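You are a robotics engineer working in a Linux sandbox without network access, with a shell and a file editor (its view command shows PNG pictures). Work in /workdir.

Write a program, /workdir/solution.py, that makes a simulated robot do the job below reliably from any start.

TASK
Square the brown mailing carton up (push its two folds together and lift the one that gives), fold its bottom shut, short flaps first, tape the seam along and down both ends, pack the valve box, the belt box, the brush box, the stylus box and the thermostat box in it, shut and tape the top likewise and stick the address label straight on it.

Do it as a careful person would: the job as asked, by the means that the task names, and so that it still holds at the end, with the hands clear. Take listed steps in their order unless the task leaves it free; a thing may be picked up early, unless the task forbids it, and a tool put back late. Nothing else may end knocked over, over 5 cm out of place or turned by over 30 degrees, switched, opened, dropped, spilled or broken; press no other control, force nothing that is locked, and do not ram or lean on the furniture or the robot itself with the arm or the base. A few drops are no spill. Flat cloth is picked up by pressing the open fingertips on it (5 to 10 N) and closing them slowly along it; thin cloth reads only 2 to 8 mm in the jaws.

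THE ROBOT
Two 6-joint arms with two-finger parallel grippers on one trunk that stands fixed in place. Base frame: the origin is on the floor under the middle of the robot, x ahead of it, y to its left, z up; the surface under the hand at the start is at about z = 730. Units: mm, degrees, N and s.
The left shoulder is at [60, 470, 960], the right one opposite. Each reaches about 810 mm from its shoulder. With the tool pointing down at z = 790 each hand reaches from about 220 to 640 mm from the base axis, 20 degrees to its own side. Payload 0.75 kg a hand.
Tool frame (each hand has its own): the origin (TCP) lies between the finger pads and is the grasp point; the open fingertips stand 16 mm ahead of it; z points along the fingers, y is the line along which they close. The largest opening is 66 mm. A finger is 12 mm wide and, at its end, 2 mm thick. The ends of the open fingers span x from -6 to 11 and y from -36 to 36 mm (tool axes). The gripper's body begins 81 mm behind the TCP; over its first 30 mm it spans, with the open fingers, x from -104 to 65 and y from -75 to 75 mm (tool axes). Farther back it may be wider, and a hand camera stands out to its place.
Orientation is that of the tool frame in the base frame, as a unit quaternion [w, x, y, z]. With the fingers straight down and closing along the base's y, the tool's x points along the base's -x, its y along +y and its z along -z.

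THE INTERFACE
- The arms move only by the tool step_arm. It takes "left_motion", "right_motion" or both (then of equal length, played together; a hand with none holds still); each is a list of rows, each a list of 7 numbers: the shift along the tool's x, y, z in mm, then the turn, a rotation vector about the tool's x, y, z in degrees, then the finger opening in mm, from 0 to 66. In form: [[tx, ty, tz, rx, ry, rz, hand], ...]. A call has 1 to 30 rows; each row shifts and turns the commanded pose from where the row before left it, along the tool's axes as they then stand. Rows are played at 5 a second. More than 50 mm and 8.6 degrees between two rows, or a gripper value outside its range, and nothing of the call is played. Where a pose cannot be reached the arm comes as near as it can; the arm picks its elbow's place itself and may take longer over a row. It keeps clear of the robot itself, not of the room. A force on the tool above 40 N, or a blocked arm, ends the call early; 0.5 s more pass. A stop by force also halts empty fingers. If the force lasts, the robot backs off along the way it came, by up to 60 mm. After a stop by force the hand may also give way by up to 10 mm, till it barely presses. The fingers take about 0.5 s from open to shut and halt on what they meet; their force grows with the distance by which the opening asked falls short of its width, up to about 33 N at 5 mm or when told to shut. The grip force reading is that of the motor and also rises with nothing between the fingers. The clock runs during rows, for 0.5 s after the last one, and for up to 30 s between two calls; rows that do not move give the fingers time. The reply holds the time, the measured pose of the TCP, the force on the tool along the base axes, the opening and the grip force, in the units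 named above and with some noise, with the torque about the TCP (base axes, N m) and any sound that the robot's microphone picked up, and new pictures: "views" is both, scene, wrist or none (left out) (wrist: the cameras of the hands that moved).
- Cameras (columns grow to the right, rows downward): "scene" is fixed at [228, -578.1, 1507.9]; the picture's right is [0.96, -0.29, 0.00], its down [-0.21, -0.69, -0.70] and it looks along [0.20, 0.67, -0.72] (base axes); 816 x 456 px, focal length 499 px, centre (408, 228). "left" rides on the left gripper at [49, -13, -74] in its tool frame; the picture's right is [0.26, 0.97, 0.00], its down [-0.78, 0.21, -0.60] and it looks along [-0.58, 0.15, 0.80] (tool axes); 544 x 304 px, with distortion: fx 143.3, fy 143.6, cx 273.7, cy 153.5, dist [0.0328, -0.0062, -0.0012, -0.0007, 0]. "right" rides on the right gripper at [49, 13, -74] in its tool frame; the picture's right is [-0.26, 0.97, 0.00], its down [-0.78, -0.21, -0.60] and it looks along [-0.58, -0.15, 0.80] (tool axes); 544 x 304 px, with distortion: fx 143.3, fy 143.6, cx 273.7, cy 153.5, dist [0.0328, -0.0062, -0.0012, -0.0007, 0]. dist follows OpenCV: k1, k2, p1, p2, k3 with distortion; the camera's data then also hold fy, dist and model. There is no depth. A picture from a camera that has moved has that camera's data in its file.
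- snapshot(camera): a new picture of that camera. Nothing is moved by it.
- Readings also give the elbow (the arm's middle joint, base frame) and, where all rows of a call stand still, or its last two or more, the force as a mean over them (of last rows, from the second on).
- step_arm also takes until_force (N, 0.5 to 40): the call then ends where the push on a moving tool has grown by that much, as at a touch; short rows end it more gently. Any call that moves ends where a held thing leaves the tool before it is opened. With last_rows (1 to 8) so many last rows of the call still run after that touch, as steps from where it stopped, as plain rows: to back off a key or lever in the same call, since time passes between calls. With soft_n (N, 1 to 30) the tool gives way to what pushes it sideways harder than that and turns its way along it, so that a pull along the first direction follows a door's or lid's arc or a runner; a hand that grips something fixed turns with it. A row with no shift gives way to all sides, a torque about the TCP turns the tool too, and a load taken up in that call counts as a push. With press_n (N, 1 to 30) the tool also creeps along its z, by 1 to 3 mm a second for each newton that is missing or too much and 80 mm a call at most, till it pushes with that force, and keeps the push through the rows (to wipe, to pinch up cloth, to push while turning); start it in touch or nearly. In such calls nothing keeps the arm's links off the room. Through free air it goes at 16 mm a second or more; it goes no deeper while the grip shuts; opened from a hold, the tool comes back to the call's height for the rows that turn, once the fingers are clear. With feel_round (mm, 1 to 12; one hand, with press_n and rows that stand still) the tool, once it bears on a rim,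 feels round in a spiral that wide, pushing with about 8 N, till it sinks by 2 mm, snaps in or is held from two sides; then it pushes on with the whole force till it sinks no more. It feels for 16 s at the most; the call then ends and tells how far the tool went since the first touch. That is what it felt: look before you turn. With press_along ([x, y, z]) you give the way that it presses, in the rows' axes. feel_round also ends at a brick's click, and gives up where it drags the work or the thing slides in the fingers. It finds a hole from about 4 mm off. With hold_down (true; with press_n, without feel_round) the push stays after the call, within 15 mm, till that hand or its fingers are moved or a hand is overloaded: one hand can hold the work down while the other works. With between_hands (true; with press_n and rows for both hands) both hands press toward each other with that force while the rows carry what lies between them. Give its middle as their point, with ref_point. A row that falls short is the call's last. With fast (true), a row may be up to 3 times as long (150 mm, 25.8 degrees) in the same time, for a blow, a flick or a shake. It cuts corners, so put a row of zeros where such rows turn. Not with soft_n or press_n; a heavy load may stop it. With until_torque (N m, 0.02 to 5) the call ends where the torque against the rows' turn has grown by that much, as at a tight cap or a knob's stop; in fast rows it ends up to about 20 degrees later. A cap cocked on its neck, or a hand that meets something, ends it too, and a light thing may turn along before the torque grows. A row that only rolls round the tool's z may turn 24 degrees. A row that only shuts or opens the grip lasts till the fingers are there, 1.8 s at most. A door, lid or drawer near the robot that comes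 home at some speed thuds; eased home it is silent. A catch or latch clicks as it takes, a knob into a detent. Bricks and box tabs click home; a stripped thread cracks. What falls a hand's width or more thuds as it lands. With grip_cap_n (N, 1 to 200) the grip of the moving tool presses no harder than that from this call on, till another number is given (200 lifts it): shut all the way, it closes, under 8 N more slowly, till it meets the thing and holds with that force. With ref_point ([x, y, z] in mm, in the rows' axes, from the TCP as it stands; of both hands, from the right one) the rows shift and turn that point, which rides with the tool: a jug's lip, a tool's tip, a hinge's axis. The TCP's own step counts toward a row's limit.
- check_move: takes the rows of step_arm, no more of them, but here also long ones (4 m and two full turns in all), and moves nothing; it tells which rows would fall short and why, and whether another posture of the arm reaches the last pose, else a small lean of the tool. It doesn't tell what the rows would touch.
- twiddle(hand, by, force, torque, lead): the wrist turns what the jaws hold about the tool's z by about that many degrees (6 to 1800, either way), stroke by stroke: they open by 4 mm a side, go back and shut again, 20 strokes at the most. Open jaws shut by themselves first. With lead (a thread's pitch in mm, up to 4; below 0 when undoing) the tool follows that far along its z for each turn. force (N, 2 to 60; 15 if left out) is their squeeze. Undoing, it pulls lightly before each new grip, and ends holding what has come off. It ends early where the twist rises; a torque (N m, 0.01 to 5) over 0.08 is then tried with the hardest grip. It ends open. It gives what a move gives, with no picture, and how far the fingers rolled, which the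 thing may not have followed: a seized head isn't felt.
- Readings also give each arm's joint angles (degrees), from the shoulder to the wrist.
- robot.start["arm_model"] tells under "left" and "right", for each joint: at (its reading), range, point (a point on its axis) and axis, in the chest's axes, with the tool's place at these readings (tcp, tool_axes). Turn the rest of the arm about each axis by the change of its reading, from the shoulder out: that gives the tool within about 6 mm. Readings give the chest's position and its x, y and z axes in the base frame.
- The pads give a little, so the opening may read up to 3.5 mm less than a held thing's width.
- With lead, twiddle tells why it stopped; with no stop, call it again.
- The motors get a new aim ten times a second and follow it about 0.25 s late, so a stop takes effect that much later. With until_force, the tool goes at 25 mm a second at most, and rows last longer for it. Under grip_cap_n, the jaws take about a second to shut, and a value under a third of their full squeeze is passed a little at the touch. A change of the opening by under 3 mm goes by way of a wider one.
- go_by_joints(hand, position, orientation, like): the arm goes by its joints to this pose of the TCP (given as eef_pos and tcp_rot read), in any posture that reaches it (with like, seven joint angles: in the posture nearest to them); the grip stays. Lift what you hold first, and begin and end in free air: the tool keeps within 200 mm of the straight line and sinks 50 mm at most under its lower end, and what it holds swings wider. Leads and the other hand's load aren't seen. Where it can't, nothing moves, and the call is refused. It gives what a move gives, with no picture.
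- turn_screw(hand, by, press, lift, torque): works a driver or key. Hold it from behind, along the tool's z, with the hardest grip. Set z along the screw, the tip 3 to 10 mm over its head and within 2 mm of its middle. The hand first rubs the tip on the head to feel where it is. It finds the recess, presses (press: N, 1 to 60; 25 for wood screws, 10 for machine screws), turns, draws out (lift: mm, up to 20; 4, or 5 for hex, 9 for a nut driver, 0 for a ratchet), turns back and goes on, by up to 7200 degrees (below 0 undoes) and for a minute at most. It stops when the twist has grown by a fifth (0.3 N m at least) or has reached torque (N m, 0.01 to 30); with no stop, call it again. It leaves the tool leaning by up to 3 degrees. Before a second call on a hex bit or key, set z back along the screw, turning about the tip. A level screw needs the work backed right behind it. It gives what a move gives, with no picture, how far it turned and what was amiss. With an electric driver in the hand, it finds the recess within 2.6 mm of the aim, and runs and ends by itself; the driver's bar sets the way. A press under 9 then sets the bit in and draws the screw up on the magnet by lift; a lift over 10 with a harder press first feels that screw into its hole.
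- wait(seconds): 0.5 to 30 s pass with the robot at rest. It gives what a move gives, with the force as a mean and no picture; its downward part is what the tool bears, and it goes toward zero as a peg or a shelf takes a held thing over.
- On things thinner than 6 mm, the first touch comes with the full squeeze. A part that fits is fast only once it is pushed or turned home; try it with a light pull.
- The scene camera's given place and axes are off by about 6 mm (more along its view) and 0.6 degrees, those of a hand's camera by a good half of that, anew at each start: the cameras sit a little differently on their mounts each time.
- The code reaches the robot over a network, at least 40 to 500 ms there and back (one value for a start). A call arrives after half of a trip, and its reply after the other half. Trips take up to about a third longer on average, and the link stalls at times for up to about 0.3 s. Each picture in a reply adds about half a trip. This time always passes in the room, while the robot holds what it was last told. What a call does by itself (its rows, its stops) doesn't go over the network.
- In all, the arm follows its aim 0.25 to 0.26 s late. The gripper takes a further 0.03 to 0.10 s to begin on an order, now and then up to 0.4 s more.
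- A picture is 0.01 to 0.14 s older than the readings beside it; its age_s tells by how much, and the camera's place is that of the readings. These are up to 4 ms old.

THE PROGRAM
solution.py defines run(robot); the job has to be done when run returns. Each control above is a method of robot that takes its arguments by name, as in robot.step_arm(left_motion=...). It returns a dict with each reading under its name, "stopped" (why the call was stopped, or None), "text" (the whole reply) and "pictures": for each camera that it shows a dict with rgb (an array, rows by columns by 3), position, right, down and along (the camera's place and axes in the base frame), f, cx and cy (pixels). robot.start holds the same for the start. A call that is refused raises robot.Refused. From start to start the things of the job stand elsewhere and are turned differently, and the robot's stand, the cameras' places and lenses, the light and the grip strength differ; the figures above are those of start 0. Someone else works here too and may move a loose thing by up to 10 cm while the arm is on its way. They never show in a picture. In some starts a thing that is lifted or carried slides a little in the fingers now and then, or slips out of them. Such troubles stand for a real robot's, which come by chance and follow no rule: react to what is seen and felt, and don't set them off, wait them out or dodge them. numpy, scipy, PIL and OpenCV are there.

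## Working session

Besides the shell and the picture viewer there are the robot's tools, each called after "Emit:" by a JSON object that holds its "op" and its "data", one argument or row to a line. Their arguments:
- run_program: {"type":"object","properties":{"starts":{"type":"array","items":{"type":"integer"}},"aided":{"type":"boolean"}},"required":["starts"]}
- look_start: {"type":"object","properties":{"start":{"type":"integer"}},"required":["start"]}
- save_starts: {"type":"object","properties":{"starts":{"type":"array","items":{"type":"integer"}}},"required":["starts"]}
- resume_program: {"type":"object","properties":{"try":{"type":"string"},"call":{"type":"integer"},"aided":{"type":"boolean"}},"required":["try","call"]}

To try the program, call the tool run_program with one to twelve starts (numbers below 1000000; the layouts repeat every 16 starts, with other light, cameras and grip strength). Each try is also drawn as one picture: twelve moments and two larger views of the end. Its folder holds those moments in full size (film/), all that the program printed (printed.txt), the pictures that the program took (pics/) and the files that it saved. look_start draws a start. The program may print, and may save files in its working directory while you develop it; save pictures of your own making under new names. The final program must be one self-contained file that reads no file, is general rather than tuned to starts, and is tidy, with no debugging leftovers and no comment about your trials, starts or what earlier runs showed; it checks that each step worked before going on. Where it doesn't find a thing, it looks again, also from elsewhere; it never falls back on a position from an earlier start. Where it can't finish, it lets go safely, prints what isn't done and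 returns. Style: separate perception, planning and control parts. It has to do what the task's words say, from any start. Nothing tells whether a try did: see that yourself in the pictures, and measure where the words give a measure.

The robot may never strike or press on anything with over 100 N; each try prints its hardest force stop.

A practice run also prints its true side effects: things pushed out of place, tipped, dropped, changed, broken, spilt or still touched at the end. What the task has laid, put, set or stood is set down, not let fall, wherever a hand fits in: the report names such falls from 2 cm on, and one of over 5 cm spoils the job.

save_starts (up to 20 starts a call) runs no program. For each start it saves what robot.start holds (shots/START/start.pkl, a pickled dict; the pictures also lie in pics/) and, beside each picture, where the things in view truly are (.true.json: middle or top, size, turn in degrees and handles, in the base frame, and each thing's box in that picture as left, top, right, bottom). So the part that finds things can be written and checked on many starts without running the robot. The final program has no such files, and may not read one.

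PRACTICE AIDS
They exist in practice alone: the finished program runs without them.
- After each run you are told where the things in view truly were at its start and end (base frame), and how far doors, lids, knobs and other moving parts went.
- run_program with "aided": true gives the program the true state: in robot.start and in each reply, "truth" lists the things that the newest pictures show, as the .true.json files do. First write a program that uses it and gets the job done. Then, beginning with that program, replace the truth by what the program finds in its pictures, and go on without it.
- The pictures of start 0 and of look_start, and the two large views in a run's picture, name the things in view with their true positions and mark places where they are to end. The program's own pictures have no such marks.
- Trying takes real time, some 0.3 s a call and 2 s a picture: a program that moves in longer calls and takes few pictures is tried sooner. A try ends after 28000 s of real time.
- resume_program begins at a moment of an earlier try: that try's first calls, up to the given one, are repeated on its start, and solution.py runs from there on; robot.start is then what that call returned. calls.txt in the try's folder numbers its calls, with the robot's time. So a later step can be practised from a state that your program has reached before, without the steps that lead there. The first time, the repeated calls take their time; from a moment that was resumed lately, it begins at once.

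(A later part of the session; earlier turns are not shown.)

```bash
cd /workdir; cat src/a_geometry.py src/b_control.py
```

```text
from functools import partial

import numpy as np
import cv2
from scipy.spatial import ConvexHull
from scipy.spatial.transform import Rotation


# ======================================================================================
# Geometry and kinematics (mm, degrees, N; base frame unless told otherwise)
# ======================================================================================

def vec(*a):
    return np.array(a, float)


X, Y, Z = np.eye(3)


def unit(v):
    return np.asarray(v, float) / np.linalg.norm(v)


def cos_sin(angle):
    return np.cos(np.radians(angle)), np.sin(np.radians(angle))


def heading(angle):
    return vec(*cos_sin(angle), 0)


def bearing(v):
    return np.degrees(np.arctan2(v[1], v[0]))


def wrap(angle, period=360.0):
    return (angle + period / 2) % period - period / 2


def rx(angle):
    c, s = cos_sin(angle)
    return np.array([[1, 0, 0], [0, c, -s], [0, s, c]])


def ry(angle):
    c, s = cos_sin(angle)
    return np.array([[c, 0, s], [0, 1, 0], [-s, 0, c]])


def rz(angle):
    c, s = cos_sin(angle)
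    return np.array([[c, -s, 0], [s, c, 0], [0, 0, 1]])


def rot(rotvec):
    return cv2.Rodrigues(np.radians(np.asarray(rotvec, float)))[0]


def rotvec(R):
    return Rotation.from_matrix(R).as_rotvec(degrees=True)


def cross(a, b):
    return vec(a[1] * b[2] - a[2] * b[1], a[2] * b[0] - a[0] * b[2], a[0] * b[1] - a[1] * b[0])


def pointing(yaw, pitch, roll=0.0):
    """Tool axes with the fingers toward `yaw`, `pitch` below level; at roll 0 they close sideways."""
    return rz(yaw) @ ry(90 + pitch) @ rz(roll)


SIDE = {'left': 1, 'right': -1}
JOINT_LOW = vec(-175, -104, 2, -175, -105, -175)
JOINT_HIGH = vec(175, 70, 178, 175, 126, 175)
JOINT_SIGN = {'left': vec(-1, 1, 1, -1, 1, -1), 'right': np.ones(6)}
UPPER_ARM, FOREARM, WRIST_TO_TCP = vec(60, 0, 300), 300.0, 200.0


def shoulder(hand):
    return vec(60, 470 * SIDE[hand], 960)


def chain(hand, q):
    """Points and directions of the six joint axes, and the tool pose."""
    R1 = rz(q[0])
    R2 = R1 @ ry(q[1])
    R3 = R2 @ ry(q[2])
    R4 = R3 @ rz(q[3])
    R6 = R4 @ ry(q[4]) @ rz(q[5])
    base = shoulder(hand)
    elbow = base + R2 @ UPPER_ARM
    wrist = elbow + FOREARM * R3[:, 2]
    points = np.array([base, base, elbow, wrist, wrist, wrist])
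    axes = np.array([Z, R1[:, 1], R1[:, 1], R3[:, 2], R4[:, 1], R6[:, 2]])
    return points, axes, wrist + WRIST_TO_TCP * R6[:, 2], R6


def forward(hand, q):
    return chain(hand, q)[2:]


def postures(hand, p, R):
    """All joint vectors (elbow up) that put the tool at this pose; the wrist's roll may lie beyond its stops."""
    w = p - WRIST_TO_TCP * R[:, 2] - shoulder(hand)
    upper, d = np.linalg.norm(UPPER_ARM), np.linalg.norm(w)
    if not 60 < d < upper + FOREARM - 1:
        return []
    crook = np.degrees(np.arctan2(UPPER_ARM[0], UPPER_ARM[2]))
    q1 = bearing(w)
    q2 = np.degrees(np.arctan2(np.hypot(w[0], w[1]), w[2])
                    - np.arccos((upper ** 2 + d ** 2 - FOREARM ** 2) / (2 * upper * d))) - crook
    q3 = 180 + crook - np.degrees(np.arccos((upper ** 2 + FOREARM ** 2 - d ** 2) / (2 * upper * FOREARM)))
    M = (rz(q1) @ ry(q2 + q3)).T @ R
    found = []
    for s in (1, -1):
        q = vec(q1, q2, q3, bearing(s * M[:2, 2]), s * np.degrees(np.arccos(np.clip(M[2, 2], -1, 1))),
                bearing((-s * M[2, 0], s * M[2, 1])))
        if (q >= JOINT_LOW)[:5].all() and (q <= JOINT_HIGH)[:5].all():
            found.append(q)
    return found


def inverse(hand, p, R, near=vec(0, 0, 90, 0, 60, 0)):
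    found = (vec(*q[:5], near[5] + wrap(q[5] - near[5])) for q in postures(hand, p, R))
    return min(found, key=lambda q: np.abs(q - near)[3:].sum(), default=None)


def between(a, b, share):
    """A posture on the way from a to b. While the wrist passes through straight, the other joints pause."""
    q = a + share * (b - a)
    if a[4] * b[4] < 0:
        band = min(12 / abs(a[4] - b[4]), 0.3)
        first, last = np.clip(a[4] / (a[4] - b[4]) + vec(-band, band), 0, 1)
        others = [0, 1, 2, 3, 5]
        q[others] = (a + (min(share, first) + max(share - last, 0)) / (first + 1 - last) * (b - a))[others]
    return q


def read_pose(reply, hand):
    w, x, y, z = reply[hand + '_tcp_rot']
    return vec(*reply[hand + '_eef_pos']), Rotation.from_quat([x, y, z, w]).as_matrix()


def read_joints(reply, hand):
    coarse = vec(*reply[hand + '_joint angles'])[[0, 1, 3, 4, 5, 6]] * JOINT_SIGN[hand]
    fine = inverse(hand, *read_pose(reply, hand), coarse)
    return fine if fine is not None and np.abs(fine - coarse).max() < 1 else coarse
# ======================================================================================
# Control: true poses and wanted forces are turned into rows for the soft, sagging arms
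# ======================================================================================

STIFFNESS = np.radians(vec(80, 265, 227, 38, 66, 10.4))     # N m per degree of each joint
FRICTION = vec(0.22, 0.57, 0.45, 0.17, 0.11, 0.33)          # degrees by which a joint stops short
UNCARRIED = (0.7, 0.8, 0.1)                                 # kg that sag at elbow, wrist and hand
FINGERTIP = vec(0, 0, 16)
NO_FORCE = np.zeros(3)


class Trouble(Exception):
    """A step did not come off."""


class FellShort(Trouble):
    """An arm could not follow its rows."""


class Way:
    """A way point: the tool's point `at` goes to `p` and pushes there with the force `push`."""

    def __init__(self, p, R, grip=None, push=NO_FORCE, at=np.zeros(3)):
        self.R, self.grip, self.push, self.at = R, grip, np.asarray(push, float), at
        self.p = np.asarray(p, float)

    def point(self, at):
        return self.p + self.R @ (at - self.at)

    def toward(self, goal, share):
        start = self.point(goal.at)
        return Way(start + share * (goal.p - start), self.R @ rot(share * rotvec(self.R.T @ goal.R)),
                   goal.grip, self.push + share * (goal.push - self.push), goal.at)

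    def moved(self, shift=NO_FORCE, grip=None, push=NO_FORCE):
        return Way(self.p + shift, self.R, grip, push, self.at)

    @property
    def tcp(self):
        return self.p - self.R @ self.at


class Place:
    """Where a thing stands: its origin and the way its first axis points."""

    def __init__(self, origin, yaw):
        self.origin, self.yaw, self.R = np.asarray(origin, float), float(yaw), rz(yaw)

    def point(self, *local):
        return self.origin + self.R @ vec(*local)

    def local(self, point):
        return (point - self.origin) @ self.R

    def shifted(self, *local, turn=0.0):
        return Place(self.point(*local), self.yaw + turn)

    def toward(self, other, share):
        return Place(self.origin + share * (other.origin - self.origin), self.yaw + share * wrap(other.yaw - self.yaw))

    def gap(self, other, radius=100.0):
        """By how much a point `radius` from the origin differs, at most, between the two places."""
        return np.linalg.norm((self.origin - other.origin)[:2]) + radius * abs(np.radians(wrap(self.yaw - other.yaw)))

    def way(self, local, R, grip=None, push=NO_FORCE, at=FINGERTIP):
        return Way(self.point(*local), self.R @ R, grip, self.R @ push, at)


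class Arm:
    """One arm's calibration, what it was last told, and the model of its sag and friction."""

    def __init__(self, hand):
        self.hand = hand
        self.offset = np.zeros(6)       # true joint angles less the read ones
        self.bias = np.zeros(6)         # what the sag model was seen to miss
        self.drag = np.zeros(6)         # the way in which each joint last slid
        self.load = (0.0, np.zeros(3))  # mass and centre of what the hand carries
        self.grip = 66.0
        self.q = self.aim = self.command = None

    def lead(self, q, way, drag):
        """By how much the motors must be told to go beyond q to get there and push as wanted."""
        points, axes, tcp, R = chain(self.hand, q)
        loads = [(points[2], 9.81 * UNCARRIED[0] * Z, 2), (points[3], 9.81 * UNCARRIED[1] * Z, 3),
                 (tcp - 100 * R[:, 2], 9.81 * UNCARRIED[2] * Z, 6),
                 (tcp + R @ self.load[1], 9.81 * self.load[0] * Z, 6), (tcp + R @ way.at, way.push, 6)]
        torque = np.zeros(6)
        for place, force, joints in loads:
            torque[:joints] += (np.cross(place - points, force) * axes).sum(1)[:joints] / 1000
        return torque / STIFFNESS + drag * FRICTION + self.bias

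    def rows(self, steps):
        """Rows for a list of (joint angles, way point), each with the state that it leaves."""
        q, drag, command, grip, out = self.q, self.drag, self.command, self.grip, []
        for q_next, way in steps:
            drag = np.clip(drag + (q_next - q) / 0.25, -1, 1)
            q, grip = q_next, grip if way.grip is None else float(way.grip)
            p, R = forward(self.hand, q - self.offset + self.lead(q, way, drag))
            shift, turn = command[1].T @ (p - command[0]), rotvec(command[1].T @ R)
            shift *= min(1, 49.5 / max(np.linalg.norm(shift), 1e-9))
            turn *= min(1, 8.5 / max(np.linalg.norm(turn), 1e-9))
            command = (command[0] + command[1] @ shift, command[1] @ rot(turn))
            out.append(([float(v) for v in (*shift, *turn, grip)], (q, way, drag, command, grip)))
        return out

    def within_stops(self, q):
        return vec(*q[:5], self.offset[5] + np.clip(q[5] - self.offset[5], -173, 173))

    def solve(self, ways):
        q, steps = self.q, []
        for way in ways:
            q_next = inverse(self.hand, way.tcp, way.R, q)
            if q_next is None or np.abs(q_next - q).max() > 45:
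                raise Trouble(f'the {self.hand} hand cannot reach {way.p.round()}')
            q = self.within_stops(q_next)
            steps.append((q, way))
        return steps


class Body:
    """Both arms and the link to the robot."""

    def __init__(self, robot):
        self.robot, self.reply = robot, robot.start
        self.arms = {hand: Arm(hand) for hand in SIDE}

    def joints(self, hand):
        return read_joints(self.reply, hand) + self.arms[hand].offset

    def where(self, hand, at=np.zeros(3)):
        """The measured true pose, as a way point of the tool's point `at`."""
        p, R = forward(hand, self.joints(hand))
        return Way(p + R @ at, R, at=at)

    def aim(self, hand):
        return self.arms[hand].aim

    def lag(self, hand):
        """By how much the tool lies off its aim."""
        return self.where(hand, self.aim(hand).at).p - self.aim(hand).p

    def width(self, hand):
        return self.reply[hand + '_grip_width']

    def force(self, hand):
        return vec(*self.reply.get(hand + '_mean force', self.reply[hand + '_force']))

    def twist(self, hand):
        """The size of the torque about the tool's z, in N m, less that of the load's weight."""
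        R, (mass, centre) = self.aim(hand).R, self.arms[hand].load
        return abs((self.reply[hand + '_moment'] + cross(R @ centre, 9.81e-3 * mass * Z)) @ R[:, 2])

    def anchor(self, hand, q=None):
        """Gives the arm an absolute command, so that the rows after it start from a known one."""
        arm = self.arms[hand]
        now = self.joints(hand)
        q = now if q is None else q
        arm.q, arm.aim = q, Way(*forward(hand, q))
        arm.drag, arm.bias = np.clip((q - now) / 0.25, -1, 1), np.zeros(6)
        told = q - arm.offset + arm.lead(q, arm.aim, arm.drag)
        arm.command = p, R = forward(hand, told)
        x, y, z, w = Rotation.from_matrix(R).as_quat()
        like = np.insert(told * JOINT_SIGN[hand], 2, 0.0)
        self.reply = self.robot.go_by_joints(hand=hand, position=p.tolist(), orientation=[w, x, y, z],
                                             like=like.tolist())

    def play(self, steps, still=0, **options):
        """Plays (joint angles, way point) steps of one or both arms together."""
        count = max(len(s) for s in steps.values()) + still
        rows = {hand: self.arms[hand].rows(s + s[-1:] * (count - len(s))) for hand, s in steps.items()}
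        for first in range(0, count, 30):
            part = {hand: r[first:first + 30] for hand, r in rows.items()}
            self.reply = self.robot.step_arm(**{hand + '_motion': [row for row, _ in r] for hand, r in part.items()},
                                             **options)
            for hand, r in part.items():
                arm = self.arms[hand]
                arm.q, arm.aim, arm.drag, arm.command, arm.grip = r[-1][1]
            if self.reply['stopped']:
                for hand in part:
                    arm = self.arms[hand]
                    arm.q, arm.aim, arm.command = self.joints(hand), self.where(hand), read_pose(self.reply, hand)
                raise Trouble(self.reply['stopped'])
            if 'out of reach' in self.reply['text']:
                for hand in part:
                    self.anchor(hand)
                raise FellShort('an arm cannot follow its path')

    def move(self, speed=30.0, turn=6.0, still=0, **paths):
        """Straight moves through way points, given by hand; the two hands keep in step."""
        paths = {hand: [w] if isinstance(w, Way) else w for hand, w in paths.items()}
        last = {hand: self.arms[hand].aim for hand in paths}
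        fine = {hand: [] for hand in paths}
        for goals in zip(*paths.values()):
            pairs = [(last[hand], goal) for hand, goal in zip(paths, goals)]
            count = max(int(np.ceil(max(np.linalg.norm(b.p - a.point(b.at)) / speed,
                                        np.linalg.norm(b.tcp - a.tcp) / 40,
                                        np.linalg.norm(rotvec(a.R.T @ b.R)) / turn,
                                        np.linalg.norm(b.push - a.push) / 6, 1e-3))) for a, b in pairs)
            for hand, (a, b) in zip(paths, pairs):
                fine[hand] += [a.toward(b, (i + 1) / count) for i in range(count)]
                last[hand] = b
        self.play({hand: self.arms[hand].solve(ways) for hand, ways in fine.items()}, still)

    def swing(self, grip=None, **goals):
        """Moves in free air, straight in the joints, to joint angles given by hand."""
        count = 1
        while True:
            steps = {}
            for hand, goal in goals.items():
                path = [between(self.arms[hand].q, goal, i / count) for i in range(count + 1)]
                steps[hand] = [(q, Way(*forward(hand, q), grip)) for q in path]
            excess = max(max(np.linalg.norm(b.p - a.p) / 42, np.linalg.norm(rotvec(a.R.T @ b.R)) / 7.5,
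                             np.abs(qb - qa).max() / 12)
                         for s in steps.values() for (qa, a), (qb, b) in zip(s, s[1:]))
            if excess <= 1:
                break
            count = max(count + 1, int(count * excess))
        try:
            self.play({hand: s[1:] for hand, s in steps.items()})
        except FellShort:
            for hand, goal in goals.items():
                self.anchor(hand, goal)

    def wait(self, seconds):
        self.reply = self.robot.wait(seconds=seconds)

    def settle(self, *hands, within=1.5, tries=2):
        """In free air: takes out what the arms are seen to lie off their aims."""
        for _ in range(tries):
            off = [hand for hand in hands if np.linalg.norm(self.lag(hand)) > within]
            if not off:
                return
            for hand in off:
                arm = self.arms[hand]
                miss = arm.q - self.joints(hand)
                miss[np.abs(miss) < 0.07] = 0
                arm.bias = np.clip(arm.bias + miss, -4, 4)
                arm.drag = np.where(miss * arm.drag < 0, 0.8 * np.sign(miss), arm.drag)
            self.play({hand: [(self.arms[hand].q, self.aim(hand))] for hand in off})
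```

```bash
cd /workdir; sed -n 1,300p src/d2_moves.py
```

```text
# ======================================================================================
# Planning, part 2: the steps of the job, as way points in the frames of the things
# ======================================================================================

HANDS = {'left': -1, 'right': 1}        # the end of the carton at which each hand works
PARK = {'left': vec(-20, -25, 95, 0, 80, 0), 'right': vec(-15, -25, 95, 0, 80, 0)}

# Where each box goes in the carton (u, v), how far along it the fingers hold it, and the pitch that fits the hand in.
SLOTS = {'valve': (-50, 36, 20, 96), 'belt': (54, 32, 18, 98), 'brush': (-60, -36, 16, 101),
         'stylus': (64, -36, 12, 105), 'thermostat': (5, -36, 0, 79)}

TIP_EDGE = vec(-6, 0, 16)
GUN_SLANT = 18      # fingers that cross the handle aslant bear on more of its length, and so hold more torque
GUN_TO_TOOL = pointing(0, 90 + GUN_SLANT, 180)
GUN_GRIP, GUN_ROLLER, GUN_RIM, GUN_MASS = vec(-48, -17.5, 24), vec(141, -48, 29), vec(141, -48, 0), vec(25, 0, 29)
GUN_READY = vec(0, -15, 113, 0, -18 - GUN_SLANT, 0)
GUN_BULK = np.vstack([drum(38, 11, 52, (4, 54))[::3], block((-157, 153), (-60, -6), (4, 54))])


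def on_gun(point):
    """A point of the held tape gun, in the tool's frame."""
    return (point - GUN_GRIP) @ GUN_TO_TOOL


def pinch_height(size):
    return size[2] - min(size[2] - 9, 18)


def ease(hand, way):
    """How far, in degrees, the arm stays from its stops and from being straight at this way point."""
    return max((min(q[4], q[2] - 35, (JOINT_HIGH - q).min(), (q - JOINT_LOW).min()) for q in postures(hand, way.tcp, way.R)), default=-99)


class Moves:
    """The hands' motions for each step, given where the things are."""

    def __init__(self, body, room):
        self.body, self.room = body, room
        self.gun_path = None        # while the gun is held: the way by which it was lifted
        self.box_from = None        # while a box is held: the grasp in which it was found

    def travel(self, grip=None, **goals):
        for leg in self.room.route({hand: arm.q for hand, arm in self.body.arms.items()}, goals):
            self.body.swing(grip, **leg)

    def carrying(self, hand, mass=0.0, centre=np.zeros(3), points=np.zeros((0, 3))):
        self.body.arms[hand].load, self.room.carried[hand] = (mass, centre), points

    def approach(self, grip=None, wrist_up=(), **ways):
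        """Swings to way points in free air; the hands named in `wrist_up` bend their wrists the other way."""
        goals = {}
        for hand, way in ways.items():
            found = [q for q in postures(hand, way.tcp, way.R) if (q[4] < 0) == (hand in wrist_up)]
            if not found:
                raise Trouble(f'the {hand} hand cannot reach {way.p.round()}')
            goals[hand] = self.body.arms[hand].within_stops(found[0])
        self.travel(grip, **goals)

    def park(self, *hands):
        self.travel(**{hand: PARK[hand] for hand in hands or HANDS})

    def withdraw(self):
        """After a mishap: both hands go back along their fingers and up, and start afresh from there."""
        for hand in HANDS:
            for back, up in (12, 8), (0, 50), (0, 50), (0, 50), (0, 50), (0, 50):
                now = self.body.aim(hand)
                if (now.tcp + np.vstack([FINGERTIP, self.room.carried[hand]]) @ now.R.T)[:, 2].min() < TABLE_Z + 290:
                    try:
                        self.body.move(**{hand: now.moved(up * Z - back * now.R[:, 2])}, speed=20)
                    except Trouble:
                        continue
            self.body.anchor(hand)

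    def let_go(self):
        """After a mishap: frees the hands, and puts back what they still hold."""
        body = self.body
        self.withdraw()
        try:
            if self.gun_path and body.width('right') > 15:
                self.park('left')
                self.put_gun_back()
            if self.box_from and body.width('left') > 15:
                self.approach(left=self.box_from.moved(160 * Z))
                body.move(left=[self.box_from.moved(30 * Z), self.box_from, self.box_from.moved(grip=66)], speed=12, still=2)
                body.move(left=self.box_from.moved(160 * Z))
        except Trouble:
            self.withdraw()
        self.gun_path = self.box_from = None
        self.carrying('left')
        self.carrying('right')

    def both(self, make, *specs, hands=HANDS, **options):
        self.body.move(**{hand: [make(HANDS[hand], *spec) for spec in specs] for hand in hands}, **options)

    def enter(self, make, *spec, hands=HANDS, wrist_up=()):
        self.approach(make(1, *spec).grip, wrist_up, **{hand: make(HANDS[hand], *spec) for hand in hands})

    def gaze(self, aside=0, distance=260, pitch=58, **targets):
        """Points the hand cameras, fingers shut, at these points: from the shoulders' side, or from `aside` of it."""
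        ways = {}
        for hand, target in targets.items():
            yaw = bearing(target - shoulder(hand)) - SIDE[hand] * aside
            options = (Way(target - distance * R[:, 2], R) for R in (pointing(yaw, pitch + more) for more in (0, -10, 10, -20, 20, 30)))
            ways[hand] = max(options, key=lambda way: min(ease(hand, way), 12))
        self.approach(0, **ways)
        self.body.wait(0.5)

    # ---- the flat carton; its frame is in its middle and its folds lie 190 mm to either side ----

    def slide_flat(self, flat, goal, last_look):
        """Presses on the flat carton with both hands and draws it over the table."""
        def finger(end, place, z, push=0.0, drag=NO_FORCE):
            way = place.way((100 * end - 30, 0, z + rise[end]), pointing(90 + 90 * end, 66), 0)
            return way.moved(push=drag - push * Z)

        via, rise = self.room.detour(flat, goal), {-1: 0.0, 1: 0.0}
        self.enter(finger, flat, 150)
        self.both(finger, (flat, 35))
        self.body.settle('left', 'right', within=3)
        last_look()
        self.both(finger, (flat, 14), (flat, 11, 4.5), speed=8)
        self.mark('press')
        rise = {end: np.clip(self.body.lag(hand)[2], -4, 8) - 2 for hand, end in HANDS.items()}
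        for start, end in (flat, via), (via, goal):
            drag = 3.5 * (end.origin - start.origin) / max(start.gap(end), 15)
            self.both(finger, (start, 11, 4.5, drag), (end, 11, 4.5, drag), (end, 11, 4.5, drag), speed=10, turn=3)
        self.mark('slid')
        self.both(finger, (goal, 11, 4.5), (goal, 16), speed=10)
        self.both(finger, (goal, 150))

    def square_up(self, flat, opened, last_look):
        """The left hand backs the left fold, the right one pushes and lifts the right fold, from the angle to which it has `opened`.
        It takes it well past upright, since the creases spring back."""
        def backstop(u, z, pitch, push=NO_FORCE):
            return flat.way((u, 0, z), pointing(0, pitch), 60, push, TIP_EDGE)

        def pusher(u, z, pitch, push=NO_FORCE):
            return flat.way((u, 0, z + rise), pointing(180, pitch), 60, push, TIP_EDGE)

        def backing(angle, force):
            pitch = np.interp(angle, (25, 90), (75, 45))
            return backstop(-194, 12 * cos_sin(pitch)[0], pitch, vec(0.36 * force, 0, -5))

        def raising(angle, push=NO_FORCE):
            c, s = cos_sin(angle)
            return pusher(18 + 162 * c, 4 + 160 * s, np.interp(angle, (20, 70), (65, 55)), push)

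        def bending(angle, pitch, down=0.0):
            """The flat ends of the fingers bear on the upper fold, and hold it by friction."""
            c, s = cos_sin(angle)
            return pusher(18 + 162 * c, 4 + 163.5 * s, pitch, -down * Z)

        body, rise = self.body, 0.0
        if opened:
            self.approach(60, left=backing(opened, 0).moved(190 * Z), right=raising(opened - 15).moved(110 * Z))
            body.move(left=backing(opened, 0), right=raising(opened - 15), speed=12)
        else:
            self.approach(60, left=backstop(-200, 170, 75), right=pusher(210, 170, 65))
            body.move(left=backstop(-200, 22, 75), right=pusher(210, 22, 65))
            body.settle('left', 'right')
            last_look()
            body.move(left=backstop(-193, 3, 75, -5 * Z), right=pusher(210, 7, 65, -4 * Z), speed=5)
            rise = np.clip(flat.local(body.where('right', TIP_EDGE).p)[2] - 6, -4, 7)      # the table's height, as felt
            self.mark(f'felt {rise:.1f}')
            body.move(right=[pusher(210, 8.5, 65), pusher(198, 8, 65)], speed=5)
            rise -= body.lag('right')[2]
            body.move(right=pusher(181, 8, 65), speed=5)
            fold = np.clip(flat.local(body.where('right', TIP_EDGE).p)[0], 178, 194) - 2
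            self.mark('touch')
            body.move(left=[backing(0, f) for f in (10, 16, 16, 20)], speed=4,
                      right=[pusher(fold, z, 65, vec(-f, 0, -down)) for z, f, down in ((8, 10, 1), (8, 16, 0.5), (16, 16, 0), (22, 20, 0))])
            self.mark('lift')
            if body.lag('right') @ flat.R[:, 0] < -22:
                raise Trouble('the fingers have slipped off the fold')
        arc = [(angle, f) for angle, f in ((12, 20), (25, 14), (40, 8), (60, 4), (80, 2), (92, 2)) if angle > opened]
        body.move(left=[backing(*step) for step in arc], right=[raising(angle, -f * X) for angle, f in arc], speed=8, turn=4)
        body.move(right=[bending(95, 55), bending(96, 58, 3.5), bending(97, 75, 6)], turn=4)
        self.mark('up')
        body.move(left=[backstop(-225, 40, 50), backstop(-290, 230, 50)])
        body.move(right=[bending(101, 75, 7), bending(113, 75, 7)], speed=8)
        self.mark('over')
        if body.lag('right')[2] < -7:
            raise Trouble('the fingers have slipped off the upper fold')
        body.move(right=[bending(126, 72, 5.5), bending(140, 68, 4)], speed=8)
        body.wait(6)
        self.mark('bent')
        body.move(right=[bending(125, 64), raising(105), raising(85), raising(65)], speed=10)
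        body.move(right=pusher(160, 260, 58), speed=20)

    # ---- carrying the carton between both hands ----

    @staticmethod
    def clasp(spot, spins):
        """Way points of both hands' open fingertips on a spot of the end walls."""
        def make(end, centre, yaw, roll, tilts, gap, squeeze):
            G, R = rz(yaw) @ rx(roll), pointing(90 + 90 * end, 0, spins[end > 0]) @ ry(tilts[end > 0])
            return Way(centre + G @ (spot + end * (113.5 + gap) * X), G @ R, 60, squeeze * (0.06 * Z - end * G[:, 0]), FINGERTIP)
        return make

    def stand_on_head(self, tube, goal):
        """Lifts the lying tube by its end walls and stands it on its top flaps."""
        hands = self.clasp(vec(0, -12, 10), (45, -45))
        start, end = tube.origin + 83.5 * Z, goal.origin + 131.5 * Z
        middle = vec(*(start + end)[:2] / 2, 905)
        tilts, squeeze = (25, 25), 8
        self.enter(hands, start + 130 * Z, tube.yaw, 0, tilts, 45, 0, wrist_up=HANDS)
        self.both(hands, (start, tube.yaw, 0, tilts, 25, 0))
        self.body.settle('left', 'right', within=3)
        self.both(hands, (start, tube.yaw, 0, tilts, 0, 0), (start, tube.yaw, 0, tilts, 0, squeeze), speed=6)
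        self.mark('clasp')
        self.both(hands, (start + 50 * Z, tube.yaw, 0, tilts, 0, squeeze), (middle, (tube.yaw + goal.yaw) / 2, -45, tilts, 0, squeeze),
                  (end + 30 * Z, goal.yaw, -90, tilts, 0, squeeze), speed=15, turn=5)
        self.mark('rolled')
        self.both(hands, (end - 2 * Z, goal.yaw, -90, tilts, 0, squeeze), speed=5)
        self.both(hands, (end - 2 * Z, goal.yaw, -90, tilts, 0, 0), (end, goal.yaw, -90, tilts, 25, 0), speed=8)
        self.both(hands, (end + 130 * Z, goal.yaw, -90, tilts, 35, 0))

    def turn_over(self, carton, goal):
        """Lifts the carton off its top flaps and sets it down on its taped bottom."""
        hands = self.clasp(vec(0, 0, -10), (0, 180))
        start, end = carton.origin + 131.5 * Z, goal.origin + 52.5 * Z
        middle = vec(*(start + end)[:2] / 2, 950)
        low, level, steep, squeeze = (15, -35), (0, 0), (-48, 42), 12
        self.enter(hands, start + 80 * Z, carton.yaw, 0, (5, -30), 30, 0, wrist_up=['left'])
        self.both(hands, (start, carton.yaw, 0, low, 22, 0))
        self.body.settle('left', 'right', within=3)
        self.both(hands, (start, carton.yaw, 0, low, 0, 0), (start, carton.yaw, 0, low, 0, squeeze), speed=6)
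        self.both(hands, (start + 30 * Z, carton.yaw, 0, (10, -30), 0, squeeze),
                  *((middle, goal.yaw, roll, level, 0, squeeze) for roll in (0, 90, 180)),
                  (end + 25 * Z, goal.yaw, 180, steep, 0, squeeze), speed=15, turn=5)
        self.both(hands, (end - 2 * Z, goal.yaw, 180, steep, 0, squeeze), speed=5)
        self.both(hands, (end - 2 * Z, goal.yaw, 180, steep, 0, 0), (end, goal.yaw, 180, steep, 30, 0), speed=8)
        self.both(hands, (end + 150 * Z, goal.yaw, 180, steep, 45, 0))

    def carry(self, carton, goal, loaded):
        """Moves the standing carton by its end walls: the empty one just clear of the table, the loaded one sliding."""
        hands = self.clasp(np.zeros(3), (0, 0))
        height, lift, pitches, squeeze = (66, 0, (32, 54), 10) if loaded else (140, 12, (22, 48), 11)
        start, end = carton.origin + height * Z, goal.origin + height * Z
        self.enter(hands, start + 110 * Z, carton.yaw, 0, (10, 45), 35, 0, wrist_up=['left'])
        self.both(hands, (start, carton.yaw, 0, pitches, 22, 0))
        self.body.settle('left', 'right', within=3)
        self.both(hands, (start, carton.yaw, 0, pitches, 0, 0), (start, carton.yaw, 0, pitches, 0, squeeze), speed=6)
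        self.both(hands, (start + lift * Z, carton.yaw, 0, pitches, 0, squeeze), (end + lift * Z, goal.yaw, 0, pitches, 0, squeeze),
                  speed=10, turn=3)
        self.both(hands, (end - 2 * Z, goal.yaw, 0, pitches, 0, squeeze), (end - 2 * Z, goal.yaw, 0, pitches, 0, 0), speed=5)
        self.both(hands, (end, goal.yaw, 0, pitches, 15, 0), speed=8)
        self.both(hands, (end + 90 * Z, goal.yaw, 0, (10, 45), 25, 0))

    # ---- flaps; `rim` has its origin in the middle of the opening, level with the long flaps' hinges ----

    def flare_long_flaps(self, rim, angle, folded):
        """Bends both long flaps outward, which makes room for the hands between them."""
        def finger(end, v, z, push=NO_FORCE):
            u = np.interp(v, (20, 55), (22 * end, -12 - 20 * end))
            return rim.way((u, -end * v, z), pointing(90 + 90 * end, 56, 90 + 90 * end), 0, push)

        def on_flap(end, angle, push):
            c, s = cos_sin(angle)
            return finger(end, 81.5 + 60 * s - 4 * c, 60 * c + 4 * s, push * vec(0, -end * c, -s))

        if folded:
            self.enter(finger, 0, 110)
            self.body.settle('left', 'right')
            self.both(finger, (0, 25), (25, 28), (55, 48), speed=8)
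        else:
            self.enter(finger, 60, 105)
            self.both(finger, (60, 60), speed=20)
        self.both(on_flap, (0, 0), (25, 2), (50, 2.5), ((50 + angle) / 2, 2.7), (angle, 2.7), speed=10)
        self.body.wait(3)
        self.mark('flared')
        self.both(on_flap, (0.7 * angle, 0), (0.4 * angle, 0), speed=15)
        self.both(finger, (100, 110))

    def fold_short_flaps(self, rim, loaded):
        """Folds both short flaps far beyond level and holds them there, so that they spring back to about level.
        In the loaded carton the tall boxes stop the left one early."""
        def finger(end, u, z, pitch, push=NO_FORCE):
            return rim.way((end * u, 0, z), rx(12 * (end > 0)) @ pointing(90 + 90 * end, pitch, 90 + 90 * end), 8, push)

        def on_flap(end, angle, push):
            angle = min(angle, {-1: 130 if loaded else 145, 1: 154 if loaded else 158}[end])
            c, s = cos_sin(angle)
            return finger(end, 111.5 - 50 * s + 5 * c, -3.5 + 50 * c + 5 * s, np.interp(angle, (0, 90, 150), (60, 68, 86 if end > 0 else 78)),
                          -push * vec(end * c, 0, s))

        self.enter(finger, 145, 110, 60)
        self.both(finger, (135, 50, 60), speed=20)
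        self.body.settle('left', 'right', within=3)
        self.both(on_flap, (0, 0), (30, 2.5), (60, 4), (90, 4.5), (115, 5), (140, 6), (160, 6.5), speed=9)
        self.body.wait(9)
        self.mark('short')
        self.both(on_flap, (90, 0), (55, 0), speed=15)
        self.both(finger, (110, 115, 60))

    def fold_long_flaps(self, rim, loaded):
        """Lifts the flared long flaps and creases them shut; they spring about half way back.
        The hands take turns, and the one that waits holds the carton and the short flaps down."""
        def finger(end, v, z, push=NO_FORCE, lean=0.0):
            R = rx(lean) @ pointing(max(170, 95 - rim.yaw), 50, 180) if end > 0 else pointing(0, 55)
```

```bash
cd /workdir; sed -n 300,600p src/d2_moves.py
```

```text
            R = rx(lean) @ pointing(max(170, 95 - rim.yaw), 50, 180) if end > 0 else pointing(0, 55)
            return rim.way((-10 + 20 * loaded if end > 0 else -28, -end * v, z), R, 0, push)

        def on_flap(end, angle, push):
            c, s = cos_sin(angle)
            radius = np.interp(angle, (-45, 0, 45, 90), (54, 60, 64, 56))
            v, z = (87 - 81 * s, 81 * c - 81 + radius) if angle < 0 else (81.5 - radius * s + 5 * c, radius * c + 5 * s)
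            return finger(end, v, z, push * vec(0, end * c, -s), np.interp(angle, (0, 60), (0, 15)))

        def across(z, down=0.0, back=0.0):
            return rim.way((-72, 26, z), pointing(0, 25), 0, vec(0, -back, -down))

        def fold(hand, **holding):
            self.enter(finger, 175, 90, hands=[hand])
            self.both(finger, (175, 13), hands=[hand], speed=20)
            self.body.move(**{hand: [on_flap(HANDS[hand], *step) for step in arc]}, **holding, speed=11)
            self.mark('long')
            if np.linalg.norm(self.body.lag(hand)) > 30 or self.body.lag(hand)[2] < -9:
                raise Trouble('a long flap does not go down')

        arc = (-65, 0), (-45, 0), (-20, 1.5), (0, 2.5), (30, 3), (60, 3.5), (90, 4), (97, 10)
        self.approach(0, left=across(115))
        self.body.move(left=[across(35), across(-6, 4), across(-8, 15)], speed=10)
        self.mark('across')
        fold('right', left=[across(-8, 15, push * cos_sin(angle)[0]) for angle, push in arc])
        self.body.move(left=[across(30), across(115)])
        fold('left')
        self.body.wait(8)
        self.both(on_flap, (70, 0), (30, 0), speed=15)
        self.both(finger, (90, 100))

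    def hold_shut(self, rim):
        """The left hand presses both long flaps down, a finger on either side of the seam."""
        def astride(z, push=0.0):
            return rim.way((-50, 0, z), pointing(-15, 60), 66, -push * Z)

        self.approach(66, left=astride(100))
        self.body.settle('left')
        self.body.move(left=[astride(60), astride(8, 5), astride(6, 12)], speed=10)

    # ---- the boxes ----

    def check_grip(self, hand, width):
        if not -4.5 < self.body.width(hand) - width < 2.5:
            raise Trouble('it does not lie right in the fingers')

    def pick(self, name, box, size, last_look):
        """Takes a box across its width. `size` is the box's as it lies."""
        body, (along, pitch) = self.body, SLOTS[name][2:]

        def grasp(place, height=None):
            return place.way((along, 0, height or pinch_height(size)), pointing(0, pitch))

        def merit(place):
            above = grasp(place, 180)
            return min(ease('left', grasp(place)), ease('left', above), self.room.gap(above.tcp + GRIPPER @ above.R.T))

        box = max((box.shifted(0, 0, 0, turn=turn) for turn in range(0, 360, 90 if size[0] == size[1] else 180)), key=merit)
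        self.approach(min(size[1] + 24, 66), left=grasp(box, 180))
        body.move(left=grasp(box, 62))
        body.settle('left')
        box = last_look(box)
        body.move(left=[grasp(box, size[2] + 8), grasp(box)], speed=12)
        body.move(left=grasp(box).moved(grip=0), still=2)
        self.box_from = grasp(box)
        self.carrying('left', 0.1, points=block((-75, 75), (-30, 30), [45]))
        self.check_grip('left', size[1])
        body.move(left=grasp(box, 180))

    def stow(self, name, size, carton):
        """Sets the held box down in its slot."""
        body, (u, v, along, pitch) = self.body, SLOTS[name]
        slot, turn = carton.shifted(u, v, 11), rx(8 * np.sign(v)) @ rz(180 * (u > 20))

        def over(height):
            return slot.way(turn @ vec(along, 0, pinch_height(size)) + height * Z, turn @ pointing(0, pitch))

        self.approach(left=over(195))
        body.move(left=over(150))
        body.settle('left')
        body.move(left=over(30), speed=20)
        self.mark(name)
        self.check_grip('left', size[1])
        body.move(left=over(0), speed=8)
        self.box_from = None
        self.carrying('left')
        body.move(left=over(0).moved(grip=min(size[1] + 10, 66)), still=2)
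        body.move(left=over(190), speed=25)

    # ---- the tape gun ----

    @staticmethod
    def tipping(gun, q):
        """Steps that raise the gun's handle while its roller rests on the table, which spares the grip its weight,
        and steps that then lift the gun."""
        steps, start = [], q
        for share, lift in [(k / 18, 0) for k in range(1, 19)] + [(1, z) for z in (4, 9, 16, 25, 45, 70, 100, 135)]:
            q = vec(*q[:3], start[3] + (84 - start[3]) * share, start[4] + (88 + GUN_SLANT - start[4]) * share, start[5])
            for _ in range(8):
                points, axes, tcp, R = chain('right', q)
                rim = tcp + R @ on_gun(GUN_RIM)
                miss = gun.point(*GUN_RIM) - 25 * share * X + (lift + 12 * np.hypot(*(R @ GUN_TO_TOOL[2])[:2])) * Z - rim
                q[:3] += np.degrees(np.linalg.solve(np.cross(axes[:3], rim - points[:3]).T, miss))
            steps.append((q, Way(*forward('right', q))))
        return steps[:18], steps[17:]

    @staticmethod
    def gun_swing(aloft):
        """The postures by way of which the lifted gun goes to work. They keep the hand level, so the gun does not pivot in the jaws."""
        return [aloft, vec(aloft[0], -15, 108, 90, 70 + GUN_SLANT, aloft[5]), vec(0, -15, 108, 90, -18, aloft[5]), GUN_READY]

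    def gun_grasp(self, gun):
        """The grasp on the handle, and the gun's place once held: turned a little where the wrist's roll would run out."""
        for twist in sorted(range(-12, 13), key=abs):
            held = gun.shifted(*GUN_GRIP, turn=twist).shifted(*-GUN_GRIP)
            grasp = held.way(GUN_GRIP, GUN_TO_TOOL, at=np.zeros(3))
            q = inverse('right', grasp.tcp, grasp.R)
            if q is not None and q[4] > 0 and abs(q[5] - self.body.arms['right'].offset[5]) < 172:
                return grasp, held
        raise Trouble('the tape gun is out of reach')

    def take_gun(self, gun, last_look):
        body, arm = self.body, self.body.arms['right']
        grasp, _ = self.gun_grasp(gun)
        self.approach(45, right=grasp.moved(130 * Z))
        body.move(right=grasp.moved(60 * Z))
        body.settle('right')
        grasp, held = self.gun_grasp(last_look())
        body.move(right=[grasp.moved(38 * Z), grasp], speed=12)
        body.move(right=grasp.moved(grip=0), still=2)
        if not 19 < body.width('right') < 24:
            body.move(right=grasp.moved(grip=45), still=2)
            raise Trouble('the handle does not lie right in the fingers')
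        tip, lift = self.tipping(held, arm.q)
        self.gun_path = tip, lift = [(arm.q, grasp)] + tip, lift
        self.carrying('right', 0.3)
        body.play({'right': tip[1:]})
        self.carrying('right', 0.45, on_gun(GUN_MASS), on_gun(GUN_BULK))
        body.play({'right': lift})
        for q in self.gun_swing(arm.q)[1:]:
            body.swing(right=q)
            self.mark('gun')

    def put_gun_back(self):
        body, (tip, lift) = self.body, self.gun_path
        for q in self.gun_swing(lift[-1][0])[::-1]:
            body.swing(right=q)
            self.mark('gun')
        body.play({'right': lift[::-1]})
        self.carrying('right', 0.3)
        body.play({'right': tip[::-1]})
        self.gun_path = None
        self.carrying('right')
        body.move(right=body.aim('right').moved(grip=45), still=2)
        body.move(right=body.aim('right').moved(110 * Z), speed=20)

    def tape(self, rim):
        """One strip up the right wall, along the seam and down the left wall, while the left hand holds the carton."""
        body, trim, nose = self.body, np.zeros(3), on_gun(GUN_ROLLER)

        def offside(u):
            """Makes up for the gun's giving sideways in the fingers."""
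            return np.interp(u, (-94, 56, 94, 126), (4, 1, -7, -5))

        def roller(u, z, lean, along=0.0, down=0.0):
            c, s = cos_sin(lean)
            R = np.array([[s, c, 0], [0, 0, -1], [-c, s, 0]])
            return rim.way(trim + (u, offside(u), z + 1.5), R @ GUN_TO_TOOL, push=vec(along, 0, -down), at=nose)

        def roll(*specs, speed=5, until=lambda u, z: True, nudge=(0, 0), tries=6):
            for _ in range(tries):
                body.move(right=[roller(*spec) for spec in specs], speed=speed, turn=4)
                u, v, z = rim.local(body.where('right', nose).p)
                self.mark(f'{specs[-1]} {u:.0f} {v:.0f} {z - 1.5:.0f} {trim} {body.width("right")} {body.reply.get("heard")} {body.force("right")} {body.twist("right"):.2f} {body.reply["right_gripper_force"]}')
                trim[1] = np.clip(trim[1] + 0.6 * (offside(specs[-1][0]) - v), -25, 25)
                if body.width('right') > 28.5:
                    raise Trouble('the tape gun is caught')
                if until(u, z - 1.5):
                    return z - 1.5
                trim[[0, 2]] += nudge
                specs = specs[-1:]
            raise Trouble('the tape gun does not get round the corner')

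        def unloaded():
            """A load on the roller twists the handle, which shows in the jaws' opening."""
            return body.width('right') < free + 0.7

        def pressing(twist):
            return lambda u, z: body.twist('right') > twist or body.width('right') > free + 3.3 * twist

        def aside(z, push=0.0):
            return rim.way((-35, 58, z), pointing(-45, 45), 0, -push * Z)

        ready = roller(180, 50, -20)
        body.swing(right=inverse('right', ready.tcp, ready.R, body.arms['right'].q))
        body.move(right=roller(152, -20, -22))
        body.move(right=roller(148, -46, -22), speed=10)
        body.settle('right', within=3)
        free = body.width('right')
        roll((126, -46, -22, -8.5), until=pressing(0.8), nudge=(-7, 0))
        roll((126, -22, -22, -9), speed=6)
        roll((126, -3, -22, -9), until=lambda u, z: z > -10, nudge=(0, 6))
        trim[0] = 0
        roll((126, -2, -20, -1.5), (126, 22, -16, -1.5), until=lambda u, z: z > 14, nudge=(0, 6), speed=7)
        roll((100, 20, -2, -1.5), until=lambda u, z: u < 104 and unloaded(), nudge=(-5, 3))
        trim[[0, 2]] = 0
        roll((96, 12, 3, -1.5, 9), (60, 12, 4, -1.5, 9), speed=7, until=lambda u, z: z > 0, tries=1)
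        roll((26, 12, 2, -1.5, 9), speed=8)
        body.move(left=[body.aim('left').moved(25 * Z), aside(30)], speed=15)
        body.move(left=aside(2, 14), speed=8)
        roll((-30, 12, 6, -1, 10), speed=8)
        height = roll((-64, 12, 14, 0, 10), speed=6)
        nose = on_gun(GUN_ROLLER + np.clip(height - 16, -8, 10) * X)      # how far the gun stands out of the hand, as felt
        roll((-94, 12, 35, 0, 7), speed=6)
        roll((-110, 12, 44, 0, 4), (-124, 5, 52, 0, 2.5), (-129, -10, 57, 0, 2.5), speed=4,
             until=lambda u, z: u < -118 and z < 0 and unloaded(), nudge=(-8, -2))
        trim[0] = 0
        roll((-128, -7, 58, 8, 3), speed=4, until=pressing(0.55), nudge=(7, 0))
        roll((-128, -28, 59, 9.5, 5), speed=6)
        roll((-127, -48, 59, 10.5, 5), speed=6, until=lambda u, z: z < -38, nudge=(0, -7))
        trim[:] = 0
        body.move(right=roller(-127, -54, 36, 6.4, 4.8), speed=3, turn=4)
        body.move(right=[roller(-150, -52, 25), roller(-160, 30, 20), roller(-100, 70, 0)], speed=15)
        body.move(left=[aside(30), aside(110)])

    # ---- the label ----

    def take_label(self, label, last_look):
        """Pinches the end that overhangs the feeder and peels the label off. Its first axis points away from that end."""
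        def tab(x, z, grip=None):
            return label.way((x - 57, 0, z), pointing(0, 20, 90), grip)

        self.approach(30, right=tab(-30, 90))
        self.body.move(right=tab(-15, 2), speed=20)
        self.body.settle('right')
        last_look()
        self.body.move(right=[tab(14, 2), tab(14, 2, 0)], speed=8, still=2)
        self.body.move(right=[tab(19, 25), tab(29, 55)], speed=4)
        self.body.move(right=tab(20, 130), speed=12)
        self.mark('peeled')
        self.carrying('right', points=block((-40, 40), (-100, 100), (20, 110)))

    def lay_label(self, spot, last_look):
        """Lands the label's free end and rolls it down, so that its middle comes to `spot`."""
        body = self.body

        def pinch(u, z, grip=None):
            return spot.way((u, 0, z), pointing(180, 28, 90), grip)

        def finger(z, push=0.0):
            return spot.way((-20, 0, z), pointing(0, 50), 0, -push * Z)

        self.approach(right=pinch(19, 130))
        spot = last_look()
        body.move(right=pinch(19, 78), speed=12)
        body.settle('right')
        self.mark('a')
        body.move(right=pinch(19, 60), speed=3)
        self.mark('b')
        body.move(right=[pinch(-57 + np.sqrt(98 ** 2 - z ** 2), z) for z in (50, 40, 30, 20, 10, 6)], speed=4)
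        self.mark('c')
        self.approach(0, left=finger(60))
        body.move(left=[finger(15), finger(4, 8)], speed=8)
        self.mark('d')
        body.move(right=[pinch(41, 7, 6), pinch(41, 7, 6)], still=2)
        body.move(right=[pinch(72, 10), pinch(95, 40)], speed=4)
        self.carrying('right')
        self.mark('e')
        body.move(left=finger(50), right=pinch(110, 80))

    def rub_label(self, label):
        """Both hands stroke the label from its middle outward, lane by lane; their pulls on the carton cancel."""
        def finger(end, u, v, z, push=0.0):
            return label.way((end * u, v, z), pointing(90 + 90 * end, 47), 0, -push * Z)

        self.enter(finger, 60, 0, 70)
        self.both(finger, (26, 0, 20))
        self.body.settle('left', 'right')
        for v in 0, -26, 26:
            self.both(finger, (26, v, 12), (26, v, 2, 5.5), (50, v, 2, 5.5), (50, v, 12), speed=8)
        self.both(finger, (70, 0, 80))

    def mark(self, name):
        pass

    def begin(self, at, name):
        pass
```

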